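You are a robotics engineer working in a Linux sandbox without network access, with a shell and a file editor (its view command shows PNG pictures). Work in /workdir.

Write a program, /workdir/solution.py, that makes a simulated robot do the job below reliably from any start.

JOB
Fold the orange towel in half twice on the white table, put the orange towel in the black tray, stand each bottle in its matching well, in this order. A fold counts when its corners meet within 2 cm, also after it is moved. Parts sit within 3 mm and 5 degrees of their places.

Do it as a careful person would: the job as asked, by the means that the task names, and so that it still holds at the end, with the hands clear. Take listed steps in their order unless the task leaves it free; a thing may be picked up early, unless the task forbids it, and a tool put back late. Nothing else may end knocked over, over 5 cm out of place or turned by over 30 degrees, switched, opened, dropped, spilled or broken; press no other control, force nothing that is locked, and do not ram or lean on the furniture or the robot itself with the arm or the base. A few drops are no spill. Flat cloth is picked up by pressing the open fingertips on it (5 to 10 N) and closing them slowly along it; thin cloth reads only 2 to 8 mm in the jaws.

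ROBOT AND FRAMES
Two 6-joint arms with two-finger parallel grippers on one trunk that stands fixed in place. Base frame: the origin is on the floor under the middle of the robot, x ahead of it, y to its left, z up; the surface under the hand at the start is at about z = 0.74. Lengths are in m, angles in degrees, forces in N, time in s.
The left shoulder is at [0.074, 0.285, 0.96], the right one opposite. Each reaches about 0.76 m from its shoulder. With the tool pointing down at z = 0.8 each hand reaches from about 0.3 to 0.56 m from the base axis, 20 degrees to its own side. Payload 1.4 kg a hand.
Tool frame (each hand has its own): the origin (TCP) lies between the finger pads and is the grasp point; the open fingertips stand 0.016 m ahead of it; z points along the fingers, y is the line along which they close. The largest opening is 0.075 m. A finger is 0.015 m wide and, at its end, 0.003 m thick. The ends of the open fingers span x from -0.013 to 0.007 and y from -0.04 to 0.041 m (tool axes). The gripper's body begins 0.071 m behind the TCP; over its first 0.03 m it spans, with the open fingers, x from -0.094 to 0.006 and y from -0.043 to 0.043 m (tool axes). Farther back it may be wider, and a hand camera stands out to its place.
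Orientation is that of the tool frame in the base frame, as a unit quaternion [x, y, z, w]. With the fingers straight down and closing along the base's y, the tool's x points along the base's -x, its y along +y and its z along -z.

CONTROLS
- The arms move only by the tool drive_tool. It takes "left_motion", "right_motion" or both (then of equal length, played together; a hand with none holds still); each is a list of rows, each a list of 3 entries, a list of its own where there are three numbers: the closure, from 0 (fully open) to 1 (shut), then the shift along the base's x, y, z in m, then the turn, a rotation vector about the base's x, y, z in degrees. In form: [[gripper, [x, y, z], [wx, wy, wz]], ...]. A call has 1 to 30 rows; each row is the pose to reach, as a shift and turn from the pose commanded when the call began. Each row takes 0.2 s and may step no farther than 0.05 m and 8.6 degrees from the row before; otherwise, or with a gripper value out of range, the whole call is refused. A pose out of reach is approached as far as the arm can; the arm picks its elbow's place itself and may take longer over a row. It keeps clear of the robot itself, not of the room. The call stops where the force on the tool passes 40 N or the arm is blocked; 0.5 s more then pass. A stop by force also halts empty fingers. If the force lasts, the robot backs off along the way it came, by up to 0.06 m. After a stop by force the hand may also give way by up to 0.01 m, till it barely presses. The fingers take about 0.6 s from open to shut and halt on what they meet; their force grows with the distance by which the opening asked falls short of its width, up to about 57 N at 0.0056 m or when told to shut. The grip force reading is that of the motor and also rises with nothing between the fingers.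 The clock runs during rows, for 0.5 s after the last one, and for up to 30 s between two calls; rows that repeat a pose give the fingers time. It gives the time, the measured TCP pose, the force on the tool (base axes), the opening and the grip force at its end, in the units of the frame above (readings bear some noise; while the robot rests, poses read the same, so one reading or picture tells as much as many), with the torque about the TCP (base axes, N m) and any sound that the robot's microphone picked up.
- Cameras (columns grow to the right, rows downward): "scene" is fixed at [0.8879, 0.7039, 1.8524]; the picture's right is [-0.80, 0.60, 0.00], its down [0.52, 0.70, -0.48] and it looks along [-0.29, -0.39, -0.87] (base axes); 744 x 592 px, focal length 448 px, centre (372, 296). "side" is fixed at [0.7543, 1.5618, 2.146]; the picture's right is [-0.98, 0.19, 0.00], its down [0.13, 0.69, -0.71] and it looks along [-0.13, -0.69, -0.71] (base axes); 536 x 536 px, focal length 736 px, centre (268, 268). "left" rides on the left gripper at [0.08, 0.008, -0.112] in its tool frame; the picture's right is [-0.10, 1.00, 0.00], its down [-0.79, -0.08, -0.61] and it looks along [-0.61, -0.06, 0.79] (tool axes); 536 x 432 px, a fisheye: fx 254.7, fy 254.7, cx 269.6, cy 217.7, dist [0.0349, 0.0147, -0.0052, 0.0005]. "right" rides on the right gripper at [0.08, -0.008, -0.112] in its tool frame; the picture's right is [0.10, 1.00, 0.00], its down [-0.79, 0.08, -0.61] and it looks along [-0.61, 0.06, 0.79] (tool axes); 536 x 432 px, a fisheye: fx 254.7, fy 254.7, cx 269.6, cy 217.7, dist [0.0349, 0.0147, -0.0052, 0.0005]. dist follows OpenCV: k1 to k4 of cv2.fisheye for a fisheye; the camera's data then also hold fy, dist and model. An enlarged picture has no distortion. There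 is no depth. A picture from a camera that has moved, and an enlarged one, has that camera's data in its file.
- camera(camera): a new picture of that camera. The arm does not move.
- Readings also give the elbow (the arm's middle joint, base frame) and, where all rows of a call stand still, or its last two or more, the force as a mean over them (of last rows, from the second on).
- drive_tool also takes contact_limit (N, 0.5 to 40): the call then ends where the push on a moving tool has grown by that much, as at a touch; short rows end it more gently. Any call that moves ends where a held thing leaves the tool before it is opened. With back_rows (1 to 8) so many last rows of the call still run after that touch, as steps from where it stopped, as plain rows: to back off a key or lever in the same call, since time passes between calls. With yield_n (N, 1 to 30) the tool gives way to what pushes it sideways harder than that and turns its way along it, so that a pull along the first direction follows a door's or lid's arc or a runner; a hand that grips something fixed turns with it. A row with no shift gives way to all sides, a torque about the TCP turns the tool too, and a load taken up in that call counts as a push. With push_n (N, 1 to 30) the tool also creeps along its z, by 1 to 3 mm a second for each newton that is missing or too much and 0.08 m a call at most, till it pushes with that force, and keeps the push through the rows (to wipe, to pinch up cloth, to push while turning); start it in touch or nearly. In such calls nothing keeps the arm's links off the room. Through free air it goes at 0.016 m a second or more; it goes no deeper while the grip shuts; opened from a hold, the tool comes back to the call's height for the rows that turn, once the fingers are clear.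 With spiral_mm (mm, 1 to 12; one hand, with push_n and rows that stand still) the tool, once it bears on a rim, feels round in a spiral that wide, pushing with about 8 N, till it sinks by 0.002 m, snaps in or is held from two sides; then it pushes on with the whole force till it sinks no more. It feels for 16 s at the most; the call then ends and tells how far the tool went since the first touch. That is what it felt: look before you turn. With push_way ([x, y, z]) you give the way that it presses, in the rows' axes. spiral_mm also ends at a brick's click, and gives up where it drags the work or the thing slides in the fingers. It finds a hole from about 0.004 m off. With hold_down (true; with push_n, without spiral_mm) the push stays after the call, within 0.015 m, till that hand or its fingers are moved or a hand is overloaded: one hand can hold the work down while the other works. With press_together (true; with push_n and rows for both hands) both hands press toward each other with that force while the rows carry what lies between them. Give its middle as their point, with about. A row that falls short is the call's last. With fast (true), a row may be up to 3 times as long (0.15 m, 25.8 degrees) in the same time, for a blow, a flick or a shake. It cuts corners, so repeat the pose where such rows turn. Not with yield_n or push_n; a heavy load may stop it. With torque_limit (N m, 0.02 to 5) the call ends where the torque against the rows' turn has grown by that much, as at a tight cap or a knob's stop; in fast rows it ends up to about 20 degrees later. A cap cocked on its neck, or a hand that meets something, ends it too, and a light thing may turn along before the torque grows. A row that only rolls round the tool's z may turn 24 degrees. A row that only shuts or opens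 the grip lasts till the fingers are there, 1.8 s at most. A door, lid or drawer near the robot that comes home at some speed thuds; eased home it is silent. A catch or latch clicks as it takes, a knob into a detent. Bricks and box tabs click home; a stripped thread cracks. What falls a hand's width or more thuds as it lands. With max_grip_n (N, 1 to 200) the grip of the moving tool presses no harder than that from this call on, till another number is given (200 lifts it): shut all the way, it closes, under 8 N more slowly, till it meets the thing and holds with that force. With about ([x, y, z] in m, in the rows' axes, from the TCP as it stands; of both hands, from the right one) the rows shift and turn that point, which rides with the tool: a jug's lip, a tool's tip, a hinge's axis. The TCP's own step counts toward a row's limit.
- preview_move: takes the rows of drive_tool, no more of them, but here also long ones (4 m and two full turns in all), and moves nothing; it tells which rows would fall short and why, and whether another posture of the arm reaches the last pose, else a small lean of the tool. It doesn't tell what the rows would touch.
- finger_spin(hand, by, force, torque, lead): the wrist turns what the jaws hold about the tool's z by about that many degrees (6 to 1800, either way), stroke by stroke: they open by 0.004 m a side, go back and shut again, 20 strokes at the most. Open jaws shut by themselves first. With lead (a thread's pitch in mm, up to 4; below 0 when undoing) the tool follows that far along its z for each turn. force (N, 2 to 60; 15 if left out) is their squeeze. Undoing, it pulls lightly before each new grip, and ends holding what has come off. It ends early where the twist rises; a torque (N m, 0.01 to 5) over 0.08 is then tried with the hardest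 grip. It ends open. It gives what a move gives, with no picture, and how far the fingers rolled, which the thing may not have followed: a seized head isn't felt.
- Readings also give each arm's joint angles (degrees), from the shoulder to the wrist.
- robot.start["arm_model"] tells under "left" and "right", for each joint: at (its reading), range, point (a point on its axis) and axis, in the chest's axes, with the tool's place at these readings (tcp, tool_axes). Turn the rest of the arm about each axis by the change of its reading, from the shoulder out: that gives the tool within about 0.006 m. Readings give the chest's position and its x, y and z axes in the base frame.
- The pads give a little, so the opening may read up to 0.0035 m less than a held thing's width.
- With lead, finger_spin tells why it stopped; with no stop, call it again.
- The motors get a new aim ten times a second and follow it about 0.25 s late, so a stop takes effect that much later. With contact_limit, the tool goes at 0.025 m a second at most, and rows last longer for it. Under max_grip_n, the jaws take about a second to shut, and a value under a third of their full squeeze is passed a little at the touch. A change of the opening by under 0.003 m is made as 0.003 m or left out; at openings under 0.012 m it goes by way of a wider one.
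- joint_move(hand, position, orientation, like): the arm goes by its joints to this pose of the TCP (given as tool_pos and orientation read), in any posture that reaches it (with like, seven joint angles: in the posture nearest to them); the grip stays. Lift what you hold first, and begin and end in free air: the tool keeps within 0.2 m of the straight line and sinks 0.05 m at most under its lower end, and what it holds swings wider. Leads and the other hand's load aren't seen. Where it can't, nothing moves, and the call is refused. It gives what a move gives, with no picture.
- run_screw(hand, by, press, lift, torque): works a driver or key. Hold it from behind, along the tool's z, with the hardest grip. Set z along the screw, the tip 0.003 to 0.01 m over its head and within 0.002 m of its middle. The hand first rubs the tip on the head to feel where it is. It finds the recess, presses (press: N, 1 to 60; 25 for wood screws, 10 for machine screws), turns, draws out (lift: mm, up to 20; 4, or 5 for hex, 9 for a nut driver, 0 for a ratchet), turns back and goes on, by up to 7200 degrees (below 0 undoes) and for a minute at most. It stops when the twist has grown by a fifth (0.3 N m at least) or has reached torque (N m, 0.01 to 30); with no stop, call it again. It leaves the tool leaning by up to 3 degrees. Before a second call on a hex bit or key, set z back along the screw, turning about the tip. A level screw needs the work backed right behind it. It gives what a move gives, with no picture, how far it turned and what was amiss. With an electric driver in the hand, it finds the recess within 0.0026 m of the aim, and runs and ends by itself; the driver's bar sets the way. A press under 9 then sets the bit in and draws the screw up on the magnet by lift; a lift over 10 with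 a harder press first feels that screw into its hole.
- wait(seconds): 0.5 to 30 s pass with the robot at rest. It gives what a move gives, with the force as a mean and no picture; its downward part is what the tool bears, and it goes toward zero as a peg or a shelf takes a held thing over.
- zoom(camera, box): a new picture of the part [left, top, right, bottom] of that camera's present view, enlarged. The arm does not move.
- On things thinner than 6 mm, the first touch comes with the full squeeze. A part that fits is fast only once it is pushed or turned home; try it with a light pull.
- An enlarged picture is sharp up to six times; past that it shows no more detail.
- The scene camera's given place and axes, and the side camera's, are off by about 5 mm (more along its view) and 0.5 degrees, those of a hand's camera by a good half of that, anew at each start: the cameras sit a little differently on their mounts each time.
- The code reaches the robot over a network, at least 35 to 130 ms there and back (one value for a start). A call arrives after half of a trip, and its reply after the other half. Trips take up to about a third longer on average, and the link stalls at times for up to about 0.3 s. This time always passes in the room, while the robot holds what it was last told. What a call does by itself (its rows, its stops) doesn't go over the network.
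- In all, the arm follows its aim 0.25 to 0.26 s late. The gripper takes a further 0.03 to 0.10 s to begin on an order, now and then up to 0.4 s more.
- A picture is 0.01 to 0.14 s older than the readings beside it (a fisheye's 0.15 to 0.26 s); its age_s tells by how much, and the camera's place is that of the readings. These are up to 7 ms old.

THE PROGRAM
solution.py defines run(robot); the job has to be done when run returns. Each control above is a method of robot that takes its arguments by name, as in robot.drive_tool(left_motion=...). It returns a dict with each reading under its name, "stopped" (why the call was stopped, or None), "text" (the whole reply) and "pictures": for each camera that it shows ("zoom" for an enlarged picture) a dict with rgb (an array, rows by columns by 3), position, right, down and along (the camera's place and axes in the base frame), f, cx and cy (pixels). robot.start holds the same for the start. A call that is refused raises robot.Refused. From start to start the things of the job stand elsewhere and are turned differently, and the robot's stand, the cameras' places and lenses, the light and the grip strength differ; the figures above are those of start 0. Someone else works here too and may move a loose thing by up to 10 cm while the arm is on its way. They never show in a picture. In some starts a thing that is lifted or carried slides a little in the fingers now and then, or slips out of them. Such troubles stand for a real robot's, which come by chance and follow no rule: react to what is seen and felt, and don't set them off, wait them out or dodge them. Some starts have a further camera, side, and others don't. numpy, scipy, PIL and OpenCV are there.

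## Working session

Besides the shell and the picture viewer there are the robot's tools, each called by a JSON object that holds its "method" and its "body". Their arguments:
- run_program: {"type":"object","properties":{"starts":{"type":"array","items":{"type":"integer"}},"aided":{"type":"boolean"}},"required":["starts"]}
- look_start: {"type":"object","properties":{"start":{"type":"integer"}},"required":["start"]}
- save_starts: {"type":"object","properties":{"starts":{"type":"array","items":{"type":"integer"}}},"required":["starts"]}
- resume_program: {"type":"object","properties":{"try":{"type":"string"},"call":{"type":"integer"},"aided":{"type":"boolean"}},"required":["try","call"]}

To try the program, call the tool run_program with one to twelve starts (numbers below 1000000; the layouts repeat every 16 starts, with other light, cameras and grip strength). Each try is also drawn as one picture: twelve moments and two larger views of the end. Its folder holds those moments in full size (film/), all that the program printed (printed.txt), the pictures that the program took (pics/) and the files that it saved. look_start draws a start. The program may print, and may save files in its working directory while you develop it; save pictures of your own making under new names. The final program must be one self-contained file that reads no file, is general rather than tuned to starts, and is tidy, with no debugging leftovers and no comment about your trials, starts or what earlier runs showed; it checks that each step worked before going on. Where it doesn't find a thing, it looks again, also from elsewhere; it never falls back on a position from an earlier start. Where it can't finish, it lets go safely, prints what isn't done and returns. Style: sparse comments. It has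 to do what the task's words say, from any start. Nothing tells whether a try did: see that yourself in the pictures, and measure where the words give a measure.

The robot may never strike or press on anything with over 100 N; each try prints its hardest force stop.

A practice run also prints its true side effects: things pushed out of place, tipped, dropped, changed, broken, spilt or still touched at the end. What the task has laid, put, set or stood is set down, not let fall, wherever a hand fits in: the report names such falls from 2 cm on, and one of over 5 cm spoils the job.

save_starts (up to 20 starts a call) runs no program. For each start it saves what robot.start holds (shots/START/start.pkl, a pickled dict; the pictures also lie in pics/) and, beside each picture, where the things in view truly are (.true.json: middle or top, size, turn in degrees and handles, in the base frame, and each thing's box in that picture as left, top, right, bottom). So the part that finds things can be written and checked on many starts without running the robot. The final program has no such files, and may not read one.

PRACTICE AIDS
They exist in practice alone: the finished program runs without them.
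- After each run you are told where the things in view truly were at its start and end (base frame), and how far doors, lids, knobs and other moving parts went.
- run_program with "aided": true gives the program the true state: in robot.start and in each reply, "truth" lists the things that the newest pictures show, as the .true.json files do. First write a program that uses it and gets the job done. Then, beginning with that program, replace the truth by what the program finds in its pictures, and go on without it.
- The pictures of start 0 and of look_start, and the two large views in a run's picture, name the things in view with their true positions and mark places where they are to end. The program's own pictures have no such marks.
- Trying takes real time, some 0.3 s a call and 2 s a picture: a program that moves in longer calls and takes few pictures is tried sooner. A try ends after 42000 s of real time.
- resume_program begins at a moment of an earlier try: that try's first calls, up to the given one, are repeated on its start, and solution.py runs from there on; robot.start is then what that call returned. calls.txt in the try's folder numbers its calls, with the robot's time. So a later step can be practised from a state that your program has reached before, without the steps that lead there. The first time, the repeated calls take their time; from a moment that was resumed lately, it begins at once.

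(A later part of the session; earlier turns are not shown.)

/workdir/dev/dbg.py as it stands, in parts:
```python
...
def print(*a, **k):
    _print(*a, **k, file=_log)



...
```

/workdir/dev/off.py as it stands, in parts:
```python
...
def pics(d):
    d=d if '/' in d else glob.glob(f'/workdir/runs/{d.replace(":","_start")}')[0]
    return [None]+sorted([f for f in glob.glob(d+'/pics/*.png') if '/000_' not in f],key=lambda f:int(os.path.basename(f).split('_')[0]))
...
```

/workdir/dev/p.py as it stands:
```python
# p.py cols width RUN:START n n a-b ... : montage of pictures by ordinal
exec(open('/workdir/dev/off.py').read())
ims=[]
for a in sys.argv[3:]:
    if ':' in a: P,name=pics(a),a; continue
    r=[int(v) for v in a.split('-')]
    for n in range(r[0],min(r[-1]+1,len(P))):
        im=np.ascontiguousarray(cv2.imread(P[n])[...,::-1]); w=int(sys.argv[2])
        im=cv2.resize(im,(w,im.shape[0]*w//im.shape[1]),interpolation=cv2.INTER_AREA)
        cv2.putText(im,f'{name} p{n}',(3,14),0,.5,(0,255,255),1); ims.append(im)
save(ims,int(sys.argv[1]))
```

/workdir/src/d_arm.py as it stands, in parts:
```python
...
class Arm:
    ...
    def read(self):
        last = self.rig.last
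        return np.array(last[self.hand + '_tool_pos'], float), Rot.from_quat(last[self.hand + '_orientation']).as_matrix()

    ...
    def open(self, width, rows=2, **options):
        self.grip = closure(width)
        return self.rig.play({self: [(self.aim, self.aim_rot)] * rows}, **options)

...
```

{"method": "run_program", "body": {"starts": [0,1,3,5,6,12], "aided": true}}

```text
start 0: the program ran to its end; ended at 406 s after 281 calls; force stops 0; side effects: none; picture: runs/030_start0/film.png
truly, at the start (base frame, m): orange towel middle [0.423, 0.229, 0.76], its own corners [[0.398, 0.278, 0.743], [0.293, 0.218, 0.743], [0.557, 0.095, 0.746], [0.434, 0.325, 0.747]], 35% lying open; white table top [0.55, 0.065, 0.74], turned -90.0 degrees; black tray top [0.37, -0.158, 0.744], turned -90.0 degrees; glaze bottle middle [0.266, -0.332, 0.795], turned 4.0 degrees; polish bottle middle [0.383, -0.345, 0.795], turned -53.0 degrees; sealant bottle middle [0.661, -0.224, 0.79], turned -32.0 degrees; compound bottle middle [0.274, -0.435, 0.79], turned 103.0 degrees; wax bottle middle [0.682, -0.352, 0.785], turned -171.0 degrees; black tray middle [0.37, -0.125, 0.755], turned -90.0 degrees
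truly, at the end (base frame, m): orange towel middle [0.451, 0.343, 0.743], its own corners [[0.234, 0.448, 0.743], [0.345, 0.111, 0.744], [0.678, 0.242, 0.748], [0.559, 0.573, 0.744]], 99% lying open; white table top [0.55, 0.065, 0.74], turned -90.0 degrees; black tray top [0.37, -0.158, 0.744], turned -90.0 degrees; glaze bottle middle [0.266, -0.332, 0.795], turned 4.0 degrees; polish bottle middle [0.383, -0.345, 0.795], turned -53.0 degrees; sealant bottle middle [0.661, -0.224, 0.79], turned -32.0 degrees; compound bottle middle [0.274, -0.435, 0.79], turned 103.0 degrees; wax bottle middle [0.682, -0.352, 0.785], turned -171.0 degrees; black tray middle [0.37, -0.125, 0.755], turned -90.0 degrees

start 1: the program ran to its end; ended at 152 s after 106 calls; force stops 0; side effects: none; picture: runs/030_start1/film.png
truly, at the start (base frame, m): orange towel middle [0.506, 0.284, 0.761], its own corners [[0.497, 0.341, 0.743], [0.38, 0.297, 0.743], [0.609, 0.182, 0.745], [0.541, 0.387, 0.744]], 31% lying open; white table top [0.6, 0.065, 0.74], turned -90.0 degrees; black tray top [0.42, -0.158, 0.744], turned -90.0 degrees; glaze bottle middle [0.331, -0.355, 0.795], turned 174.0 degrees; polish bottle middle [0.449, -0.423, 0.795], turned 26.0 degrees; sealant bottle middle [0.375, -0.418, 0.79], turned -113.0 degrees; compound bottle middle [0.449, -0.331, 0.79], turned 153.0 degrees; wax bottle middle [0.698, -0.322, 0.785], turned 121.0 degrees; black tray middle [0.42, -0.125, 0.755], turned -90.0 degrees
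truly, at the end (base frame, m): orange towel middle [0.46, 0.356, 0.744], its own corners [[0.323, 0.497, 0.743], [0.319, 0.146, 0.743], [0.667, 0.226, 0.751], [0.593, 0.57, 0.743]], 93% lying open; white table top [0.6, 0.065, 0.74], turned -90.0 degrees; black tray top [0.42, -0.158, 0.744], turned -90.0 degrees; glaze bottle middle [0.331, -0.355, 0.795], turned 174.0 degrees; polish bottle middle [0.449, -0.423, 0.795], turned 26.0 degrees; sealant bottle middle [0.375, -0.418, 0.79], turned -113.0 degrees; compound bottle middle [0.449, -0.331, 0.79], turned 153.0 degrees; wax bottle middle [0.698, -0.322, 0.785], turned 121.0 degrees; black tray middle [0.42, -0.125, 0.755], turned -90.0 degrees

start 3: the program ran to its end; ended at 98 s after 69 calls; force stops 0; side effects: none; picture: runs/030_start3/film.png
truly, at the start (base frame, m): orange towel middle [0.486, 0.254, 0.76], its own corners [[0.396, 0.308, 0.743], [0.38, 0.19, 0.743], [0.67, 0.215, 0.745], [0.472, 0.356, 0.745]], 33% lying open; white table top [0.6, 0.065, 0.74], turned -90.0 degrees; black tray top [0.42, -0.158, 0.744], turned -90.0 degrees; glaze bottle middle [0.506, -0.456, 0.795], turned -60.0 degrees; polish bottle middle [0.4, -0.483, 0.795], turned 138.0 degrees; sealant bottle middle [0.682, -0.286, 0.79], turned 160.0 degrees; compound bottle middle [0.368, -0.352, 0.79], turned 158.0 degrees; wax bottle middle [0.59, -0.333, 0.785], turned 37.0 degrees; black tray middle [0.42, -0.125, 0.755], turned -90.0 degrees; timing belt middle [0.48, -0.785, 0.751], turned 0.0 degrees; brown kit box lid flap middle [0.435, -0.891, 0.741], turned to 0.0 degrees (shut 90.0, open 0.0)
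truly, at the end (base frame, m): orange towel middle [0.416, 0.292, 0.746], its own corners [[0.252, 0.132, 0.743], [0.599, 0.14, 0.743], [0.519, 0.487, 0.746], [0.313, 0.471, 0.753]], 79% lying open; white table top [0.6, 0.065, 0.74], turned -90.0 degrees; black tray top [0.42, -0.158, 0.744], turned -90.0 degrees; glaze bottle middle [0.506, -0.456, 0.795], turned -60.0 degrees; polish bottle middle [0.4, -0.483, 0.795], turned 138.0 degrees; sealant bottle middle [0.682, -0.286, 0.79], turned 160.0 degrees; compound bottle middle [0.368, -0.352, 0.79], turned 158.0 degrees; wax bottle middle [0.59, -0.333, 0.785], turned 37.0 degrees; black tray middle [0.42, -0.125, 0.755], turned -90.0 degrees
truly, parts that move: brown kit box lid flap turns from 90 (shut) to 0 (open) degrees: 0 at the start, 0 to 0 on the way, 0 at the end

start 5: the program ran to its end; ended at 256 s after 181 calls; force stops 0; side effects: none; picture: runs/030_start5/film.png
truly, at the start (base frame, m): orange towel middle [0.368, 0.237, 0.761], its own corners [[0.336, 0.307, 0.743], [0.25, 0.215, 0.743], [0.524, 0.147, 0.746], [0.393, 0.35, 0.746]], 30% lying open; white table top [0.5, 0.015, 0.74], turned -90.0 degrees; black tray top [0.32, -0.208, 0.744], turned -90.0 degrees; glaze bottle middle [0.297, -0.411, 0.795], turned -22.0 degrees; polish bottle middle [0.202, -0.494, 0.795], turned -43.0 degrees; sealant bottle middle [0.614, -0.326, 0.79], turned 104.0 degrees; compound bottle middle [0.535, -0.355, 0.79], turned 24.0 degrees; wax bottle middle [0.464, -0.414, 0.785], turned -92.0 degrees; black tray middle [0.32, -0.175, 0.755], turned -90.0 degrees; timing belt middle [0.38, -0.835, 0.751], turned 0.0 degrees
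truly, at the end (base frame, m): orange towel middle [0.423, 0.22, 0.744], its own corners [[0.223, 0.372, 0.743], [0.284, 0.02, 0.745], [0.619, 0.065, 0.75], [0.579, 0.406, 0.743]], 96% lying open; white table top [0.5, 0.015, 0.74], turned -90.0 degrees; black tray top [0.32, -0.208, 0.744], turned -90.0 degrees; glaze bottle middle [0.297, -0.411, 0.795], turned -22.0 degrees; polish bottle middle [0.202, -0.494, 0.795], turned -43.0 degrees; sealant bottle middle [0.614, -0.326, 0.79], turned 104.0 degrees; compound bottle middle [0.535, -0.355, 0.79], turned 24.0 degrees; wax bottle middle [0.464, -0.414, 0.785], turned -92.0 degrees; black tray middle [0.32, -0.175, 0.755], turned -90.0 degrees

start 6: the program ran to its end; ended at 186 s after 141 calls; force stops 0; side effects: none; picture: runs/030_start6/film.png
truly, at the start (base frame, m): orange towel middle [0.469, 0.289, 0.76], its own corners [[0.447, 0.352, 0.743], [0.341, 0.279, 0.743], [0.599, 0.153, 0.746], [0.488, 0.399, 0.746]], 35% lying open; white table top [0.6, 0.065, 0.74], turned -90.0 degrees; black tray top [0.42, -0.158, 0.744], turned -90.0 degrees; glaze bottle middle [0.252, -0.382, 0.795], turned -143.0 degrees; polish bottle middle [0.349, -0.343, 0.795], turned -166.0 degrees; sealant bottle middle [0.665, -0.273, 0.79], turned 138.0 degrees; compound bottle middle [0.419, -0.407, 0.79], turned -111.0 degrees; wax bottle middle [0.562, -0.37, 0.785], turned 127.0 degrees; black tray middle [0.42, -0.125, 0.755], turned -90.0 degrees; timing belt middle [0.48, -0.785, 0.751], turned 0.0 degrees; brown kit box lid flap middle [0.435, -0.891, 0.741], turned to 0.0 degrees (shut 90.0, open 0.0)
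truly, at the end (base frame, m): orange towel middle [0.484, 0.36, 0.743], its own corners [[0.275, 0.466, 0.743], [0.371, 0.128, 0.743], [0.7, 0.262, 0.748], [0.594, 0.589, 0.743]], 95% lying open; white table top [0.6, 0.065, 0.74], turned -90.0 degrees; black tray top [0.42, -0.158, 0.744], turned -90.0 degrees; glaze bottle middle [0.252, -0.382, 0.795], turned -143.0 degrees; polish bottle middle [0.349, -0.343, 0.795], turned -166.0 degrees; sealant bottle middle [0.665, -0.273, 0.79], turned 138.0 degrees; compound bottle middle [0.419, -0.407, 0.79], turned -111.0 degrees; wax bottle middle [0.562, -0.37, 0.785], turned 127.0 degrees; black tray middle [0.42, -0.125, 0.755], turned -90.0 degrees
truly, parts that move: brown kit box lid flap turns from 90 (shut) to 0 (open) degrees: 0 at the start, 0 to 0 on the way, 0 at the end

start 12: the program ran to its end; ended at 197 s after 136 calls; force stops 0; side effects: none; picture: runs/030_start12/film.png
truly, at the start (base frame, m): orange towel middle [0.568, 0.34, 0.758], its own corners [[0.517, 0.393, 0.743], [0.452, 0.284, 0.743], [0.734, 0.286, 0.746], [0.581, 0.444, 0.743]], 36% lying open; white table top [0.65, 0.115, 0.74], turned -90.0 degrees; black tray top [0.47, -0.108, 0.744], turned -90.0 degrees; glaze bottle middle [0.397, -0.325, 0.795], turned 175.0 degrees; polish bottle middle [0.549, -0.28, 0.795], turned -102.0 degrees; sealant bottle middle [0.729, -0.203, 0.79], turned 67.0 degrees; compound bottle middle [0.321, -0.295, 0.79], turned -160.0 degrees; wax bottle middle [0.527, -0.355, 0.785], turned 179.0 degrees; black tray middle [0.47, -0.075, 0.755], turned -90.0 degrees; timing belt middle [0.53, -0.735, 0.751], turned 0.0 degrees; brown kit box lid flap middle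 [0.485, -0.841, 0.741], turned to 0.0 degrees (shut 90.0, open 0.0); brown kit box left lid wing middle [0.374, -0.943, 0.741], turned to 0.0 degrees (shut 90.0, open 0.0)
truly, at the end (base frame, m): orange towel middle [0.48, 0.34, 0.745], its own corners [[0.282, 0.482, 0.743], [0.356, 0.133, 0.745], [0.632, 0.168, 0.743], [0.637, 0.52, 0.743]], 88% lying open; white table top [0.65, 0.115, 0.74], turned -90.0 degrees; black tray top [0.47, -0.108, 0.744], turned -90.0 degrees; glaze bottle middle [0.397, -0.325, 0.795], turned 175.0 degrees; polish bottle middle [0.549, -0.28, 0.795], turned -102.0 degrees; sealant bottle middle [0.729, -0.203, 0.79], turned 67.0 degrees; compound bottle middle [0.321, -0.295, 0.79], turned -160.0 degrees; wax bottle middle [0.527, -0.355, 0.785], turned 179.0 degrees
truly, parts that move: brown kit box lid flap turns from 90 (shut) to 0 (open) degrees: 0 at the start, 0 to 0 on the way, 0 at the end; brown kit box left lid wing turns from 90 (shut) to 0 (open) degrees: 0 at the start, 0 to 0 on the way, 0 at the end
```

```bash
cd /workdir && for d in runs/030_*; do echo $d; grep -E 'tray|setback|end|crash|Error|call' $d/log.txt | cut -c1-150 | head -12; done; COLS=10 N=190 python3 dev/pulls.py 030
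```

```text
runs/030_start0
[4 p1] tray right [ 0.3799 -0.1409  0.7661] -3.8888 [-0.0941 -0.6628  0.    ] [-0.4166 -0.524   0.    ]
[7 p2] tray right [ 0.3828 -0.1429  0.7655] -4.1385 [ 0.1594 -0.0986  0.    ] [-0.3578 -0.6199  0.    ]
[11 p3] tray left [ 0.3773 -0.1284  0.7678] 1.4774 [-0.958 -1.404  0.   ] [ 0.6 -1.6  0. ]
[14 p4] tray left [ 0.3842 -0.1301  0.7681] 1.4903 [ 0.0846 -0.2377  0.    ] [ 0.7 -1.6  0. ]
[281 p54] crash Traceback (most recent call last):
runs/030_start1
[4 p1] tray right [ 0.4197 -0.1171  0.7641] 1.3145 [-1.6  0.9  0. ] [-0.9  1.6  0. ]
[7 p2] tray right [ 0.4171 -0.1266  0.7638] 1.1009 [-0.5746 -0.2054  0.    ] [-1.2  1.6  0. ]
[11 p3] tray left [ 0.42   -0.135   0.7697] 0.0543 [ 0.3918  0.5506 -0.    ] [-0.1715  0.6537  0.    ]
[14 p4] tray left [ 0.4179 -0.1338  0.77  ] 0.0657 [-0.0762  0.1143  0.    ] [-0.2535  0.6623  0.    ]
[106 p21] end 152.2000
runs/030_start12
[4 p1] tray right [ 0.4794 -0.0799  0.7641] 0.4162 [-0.9 -3.2  0. ] [-2.4 -2.3  0. ]
[7 p2] tray right [ 0.487  -0.0897  0.7611] 0.3698 [-0.0392 -0.1548  0.    ] [-2.5 -2.3  0. ]
[11 p3] tray left [ 0.4552 -0.0962  0.7722] -1.9021 [ 2.2  5.4 -0. ] [-2.1  5.5  0. ]
[14 p4] tray left [ 0.4385 -0.0897  0.7772] -1.7929 [ 0.3645  0.2863 -0.    ] [-2.   5.7  0. ]
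[136 p26] end 196.6000
runs/030_start3
[4 p1] tray right [ 0.4232 -0.1107  0.7636] 3.8005 [ 1.0742  0.3753 -0.    ] [ 1.1144 -0.2301  0.    ]
[7 p2] tray right [ 0.4227 -0.1109  0.7643] 3.5250 [ 0.2223  0.3844 -0.    ] [ 1.3393 -0.0873  0.    ]
[11 p3] tray left [ 0.4289 -0.128   0.7707] 3.0460 [ 3.3  1.3 -0. ] [1.2 3.4 0. ]
[14 p4] tray left [ 0.4186 -0.1229  0.771 ] 3.1377 [ 0.1943  0.2088 -0.    ] [1.2 3.6 0. ]
[69 p14] end 98.2000
runs/030_start5
[4 p1] tray right [ 0.3223 -0.1811  0.7636] 0.2281 [ 0.2186 -1.4193  0.    ] [-0.5091 -1.3427  0.    ]
[10 p3] tray right [ 0.3326 -0.1822  0.7649] 0.6744 [-0.1474 -0.4767  0.    ] [-0.7 -1.5  0. ]
[14 p4] tray left [ 0.3213 -0.1829  0.7761] 2.4989 [ 1.9 -0.   0. ] [1.  1.6 0. ]
[17 p5] tray left [ 0.3236 -0.1763  0.7771] 2.3193 [ 0.3138 -0.1889  0.    ] [1.2 1.8 0. ]
[110 p23] call left astray [ 5.9  5.8 18.4] 3.1000 left hand out of reach, approached as far as the arm can: row 8 (row 8: the arm would meet the robo
[150 p31] call left astray [ 2.2  2.  21. ] 1.2000 left hand out of reach, approached as far as the arm can: row 4 (row 4: the arm would meet the robo
[181 p37] end 256.2000
runs/030_start6
[4 p1] tray right [ 0.426  -0.125   0.7619] -0.3623 [-1.4  2.3  0. ] [0.  2.7 0. ]
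[7 p2] tray right [ 0.4205 -0.1294  0.7666] -0.7493 [-0.6049 -0.4317  0.    ] [-0.4  2.6  0. ]
[11 p3] tray left [ 0.4144 -0.1459  0.766 ] -1.9510 [ 0.8  1.9 -0. ] [-1.   1.9  0. ]
[14 p4] tray left [ 0.4091 -0.1428  0.766 ] -1.9759 [-0.1209  0.2242  0.    ] [-1.1  1.9  0. ]
[141 p28] end 185.4000
```

View /tmp/m.png

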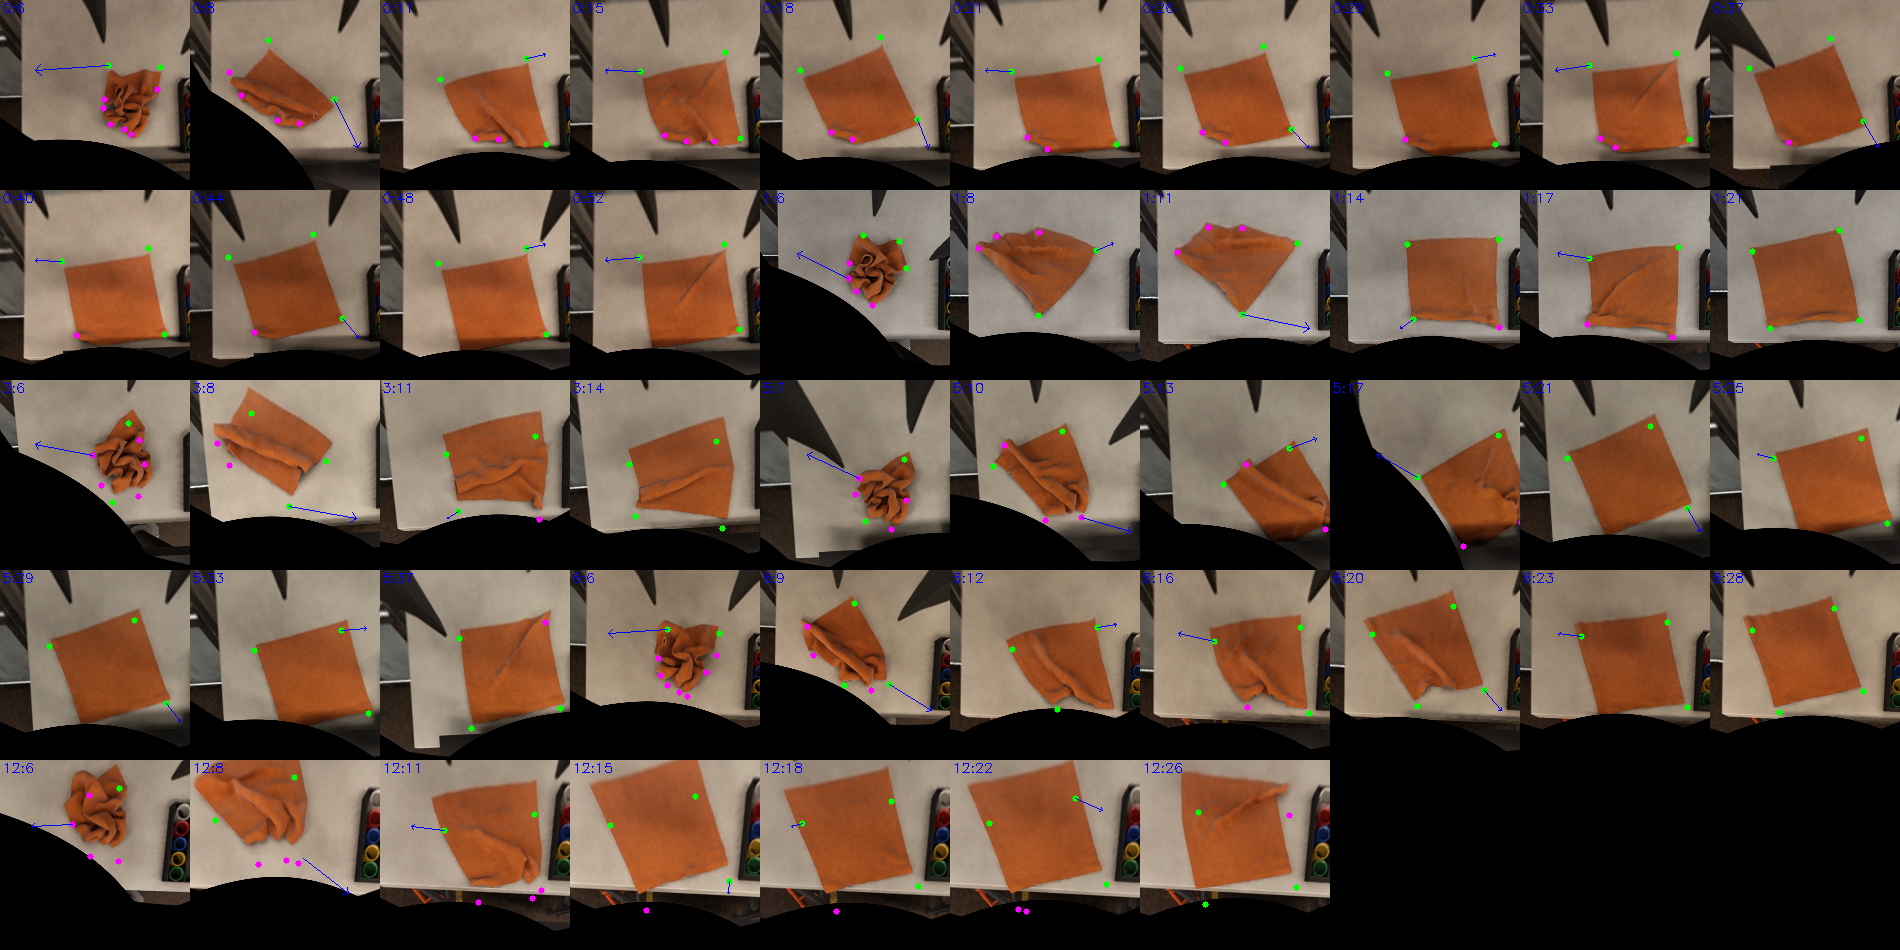

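```bash
cd /workdir && grep -E 'shape|pull|held' runs/030_start0/log.txt | cut -c1-130 | head -24; grep call runs/030_start5/log.txt | cut -c1-330; grep -B3 -A3 call runs/030_start5/log.txt | grep -v call| cut -c1-130 | head; cat runs/030_*/log.txt | grep -E 'touch|hover' | cut -c1-100 | head -40
```

```text
[20 p6] shape 0.3259 0.0000 (((398 278) (293 218) (557 95) (434 325)) 0.3500)
[20 p6] pull 4.9562 left [0.5768 0.3079] 0.4246 [0.5592 0.5949]
[28 p7] held left 0.0022
[35 p8] shape 0.5473 0.0000 (((399 353) (429 160) (672 416) (457 532)) 0.5800)
[35 p8] pull 3.2128 near right [0.4441 0.1688] 0.9907 [0.2592 0.0749]
[45 p10] held left 0.0040
[52 p11] shape 0.7462 0.0000 (((335 311) (252 73) (591 144) (519 491)) 0.7900)
[52 p11] pull 2.4876 far right [0.6057 0.1627] 1.0000 [0.6212 0.0882]
[62 p13] held left 0.0030
[72 p15] shape 0.7940 0.0000 (((336 311) (272 57) (618 107) (555 452)) 0.8500)
[72 p15] pull 2.7019 left [0.5549 0.4574] 1.0000 [0.5592 0.5949]
[82 p17] held left 0.0022
[89 p18] shape 0.8807 0.0000 (((348 401) (349 106) (678 244) (557 574)) 0.9400)
[89 p18] pull 3.0519 near right [0.3652 0.1184] 1.0000 [0.2592 0.0749]
[99 p20] held left 0.0027
[106 p21] shape 0.8622 0.0000 (((317 369) (252 78) (594 135) (559 489)) 0.9300)
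[106 p21] pull 2.2765 left [0.5517 0.4931] 1.0000 [0.5592 0.5949]
[121 p24] held left 0.0027
[131 p26] shape 0.8532 0.0000 (((343 427) (306 131) (646 230) (573 571)) 0.9200)
[131 p26] pull 2.9090 near right [0.3262 0.1424] 1.0000 [0.2592 0.0749]
[141 p28] held left 0.0027
[148 p29] shape 0.8797 0.0477 (((304 374) (250 80) (589 149) (544 501)) 0.9200)
[148 p29] pull 2.5078 far right [0.6039 0.1679] 1.0000 [0.6212 0.0882]
[158 p31] held left 0.0025
[110 p23] call left astray [ 5.9  5.8 18.4] 3.1000 left hand out of reach, approached as far as the arm can: row 8 (row 8: the arm would meet the robot's body; short by 0.006 m and 2.0 degrees)
[150 p31] call left astray [ 2.2  2.  21. ] 1.2000 left hand out of reach, approached as far as the arm can: row 4 (row 4: the arm would meet the robot's body; short by 0.003 m and 1.0 degrees)
[103 p22] hover left [-12.2 -16.7]
[107 p23] touch left floor 0.7421 miss [-1.4913 -1.3792] False (-3.3000 1.8000 9.8000)
[109 p23] held left 0.0025
[119 p25] shape 0.9355 0.0987 (((196 379) (263 35) (602 117) (539 468)) 0.9700)
[119 p25] pull 2.2478 left [0.5272 0.4844] 1.0000 [0.54   0.5487]
[123 p26] hover left [ 5.6 -2.6]
--
[143 p30] hover left [-17.6 -13.6]
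[147 p31] touch left floor 0.7422 miss [-3.4  1. ] False (-0.7000 1.2000 10.5000)
[149 p31] held left 0.0025
[24 p7] hover left [0. 0.]
[26 p7] touch left floor 0.7405 miss [-1.1484 -0.8118] True (-5.6000 -0.7000 6.5000)
[39 p9] hover left [-6.1 -4.4]
[43 p10] touch left floor 0.7414 miss [-1.6  1.4] False (-1.2000 -0.3000 6.7000)
[56 p12] hover left [ -2.7 -18.8]
[60 p13] touch left floor 0.7430 miss [-3.6  4.5] False (-0.3000 0.7000 5.3000)
[76 p16] hover left [6.8 2.3]
[80 p17] touch left floor 0.7412 miss [-4.2 -2.8] False (-2.2000 -0.6000 6.1000)
[93 p19] hover left [-6.2 -9.7]
[97 p20] touch left floor 0.7396 miss [-2.5 -0.1] False (-2.1000 1.7000 8.0000)
[110 p22] hover left [13.5  3.8]
[114 p23] touch left floor 0.7423 miss [-4.9 -4.1] False (-0.1000 -1.0000 6.4000)
[119 p24] touch left floor 0.7426 miss [-0.4 -1.9] False (-0.1000 -0.4000 3.8000)
[135 p27] hover left [-10.2  -8.7]
[139 p28] touch left floor 0.7391 miss [-3.1 -1.4] False (-3.7000 1.8000 11.5000)
[152 p30] hover left [ -2.2 -19.2]
[156 p31] touch left floor 0.7427 miss [-3.   3.2] False (-1.8000 0.9000 6.5000)
[172 p34] hover left [13.7  2.7]
[176 p35] touch left floor 0.7428 miss [-6.  -5.2] False (-1.6000 -1.0000 6.1000)
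[181 p36] touch left floor 0.7428 miss [-0.3 -1.6] False (-0.4000 -0.5000 3.7000)
[194 p38] hover left [ -8.2 -10.7]
[198 p39] touch left floor 0.7389 miss [-4.2 -0.2] False (-3.0000 1.6000 9.5000)
[211 p41] hover left [13.8  6.3]
[215 p42] touch left floor 0.7421 miss [-3.5 -4.9] False (-0.3000 -1.0000 6.3000)
[231 p45] hover left [-12.6  -8.6]
[235 p46] touch left floor 0.7393 miss [-2.4 -2.4] False (-2.6000 0.8000 10.4000)
[251 p49] hover left [ -0.2 -16.2]
[255 p50] touch left floor 0.7428 miss [-4.6  3.4] False (-3.6000 -0.7000 5.5000)
[271 p53] hover left [15.7  4.7]
[275 p54] touch left floor 0.7420 miss [-3.7 -4. ] False (-1.7000 -1.3000 5.5000)
[24 p7] hover left [0. 0.]
[26 p7] touch left floor 0.7461 miss [0.6 1.9] True (-4.4000 -1.3000 10.0000)
[39 p9] hover left [ -5.4 -14.6]
[43 p10] touch left floor 0.7442 miss [-3.5  4.5] False (-0.3000 1.0000 5.2000)
[56 p12] hover left [-1.4 -2.2]
[60 p13] touch left floor 0.7411 miss [-2.1  0.1] False (-2.5000 1.1000 11.8000)
[73 p15] hover left [-7.8 -5.5]
[77 p16] touch left floor 0.7410 miss [0.9871 0.3033] False (-2.4000 -1.8000 13.7000)
[90 p18] hover left [-1.4 11.4]
[94 p19] touch left floor 0.7428 miss [-3.3 -2.2] False (1.1000 -0.7000 6.3000)
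```

```bash
cd /workdir && python3 - <<'E'
exec(open('/workdir/dev/off.py').read())
for r in ('018:7','024:7','026:7'):
    print(r,[(i,os.path.basename(f)[4:8]) for i,f in enumerate(pics(r)) if f])
E
cat runs/018_start7/log.txt | cut -c1-170 | tail -12
```

```text
018:7 [(1, 'scen'), (2, 'righ'), (3, 'righ'), (4, 'righ'), (5, 'left'), (6, 'left'), (7, 'left'), (8, 'scen'), (9, 'zoom'), (10, 'zoom'), (11, 'left'), (12, 'righ'), (13, 'righ'), (14, 'left'), (15, 'zoom'), (16, 'left'), (17, 'righ'), (18, 'zoom'), (19, 'zoom')]
024:7 [(1, 'scen'), (2, 'left'), (3, 'left'), (4, 'scen'), (5, 'zoom'), (6, 'scen'), (7, 'zoom'), (8, 'zoom'), (9, 'left'), (10, 'left'), (11, 'scen'), (12, 'zoom'), (13, 'scen'), (14, 'left')]
026:7 [(1, 'scen'), (2, 'righ'), (3, 'righ'), (4, 'righ'), (5, 'scen'), (6, 'zoom'), (7, 'scen'), (8, 'zoom'), (9, 'zoom'), (10, 'scen'), (11, 'zoom'), (12, 'scen'), (13, 'zoom'), (14, 'scen'), (15, 'righ')]
touch t=141.6 pos=[0.3049 0.5013 0.7581] err=[-0.7326 -1.4943 16.1   ] rot=[-0.2 -0.2 -0.3] F=[-1.7 -1.8 11.6] w=0.0445 gf=0.1 stop=None
  floor 0.7419933525569434 miss [-2.7475  1.5484]
touch t=146.2 pos=[0.3026 0.5026 0.7564] err=[-0.2852 -1.7427  9.4066] rot=[-0.  -0.1 -0.3] F=[-1.  -1.   5.4] w=0.0447 gf=0.1 stop=None
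  floor 0.7403828251620997 miss [-0.0969 -2.1267]
held t=149.7 pos=[0.2974 0.4995 0.781 ] err=[-5.4852 -4.8427 -0.3828] rot=[-0.5  0.9 -0.3] F=[ 1.4  0.3 -2.1] w=0.0047 gf=49.5 stop=None
  towel [[0.191, 0.492, 1.122], [0.203, 0.145, 1.119], [0.27, 0.165, 0.786], [0.227, 0.514, 0.81]] 0.13 1.125
  towel [[0.393, 0.491, 0.872], [0.4, 0.142, 0.865], [0.282, 0.161, 0.743], [0.304, 0.519, 0.744]] 0.55 0.88
seen right [-5.6667  9.3333]
seen left [1.8 2.2]
  towel [[0.333, 0.506, 0.78], [0.324, 0.157, 0.781], [0.282, 0.161, 0.743], [0.304, 0.519, 0.744]] 0.54 0.788
  towel [[0.308, 0.515, 0.757], [0.289, 0.166, 0.754], [0.271, 0.167, 0.743], [0.303, 0.52, 0.744]] 0.51 0.766
  towel [[0.307, 0.507, 0.759], [0.273, 0.169, 0.753], [0.272, 0.166, 0.743], [0.302, 0.52, 0.743]] 0.52 0.768
```

```bash
cd /workdir && python3 dev/p.py 5 384 018:7 9 10 13 14 15 16 17 18 19 024:7 5 7 8 9 10 12 14 026:7 6 8 11 13
```

```text
(no output)
```

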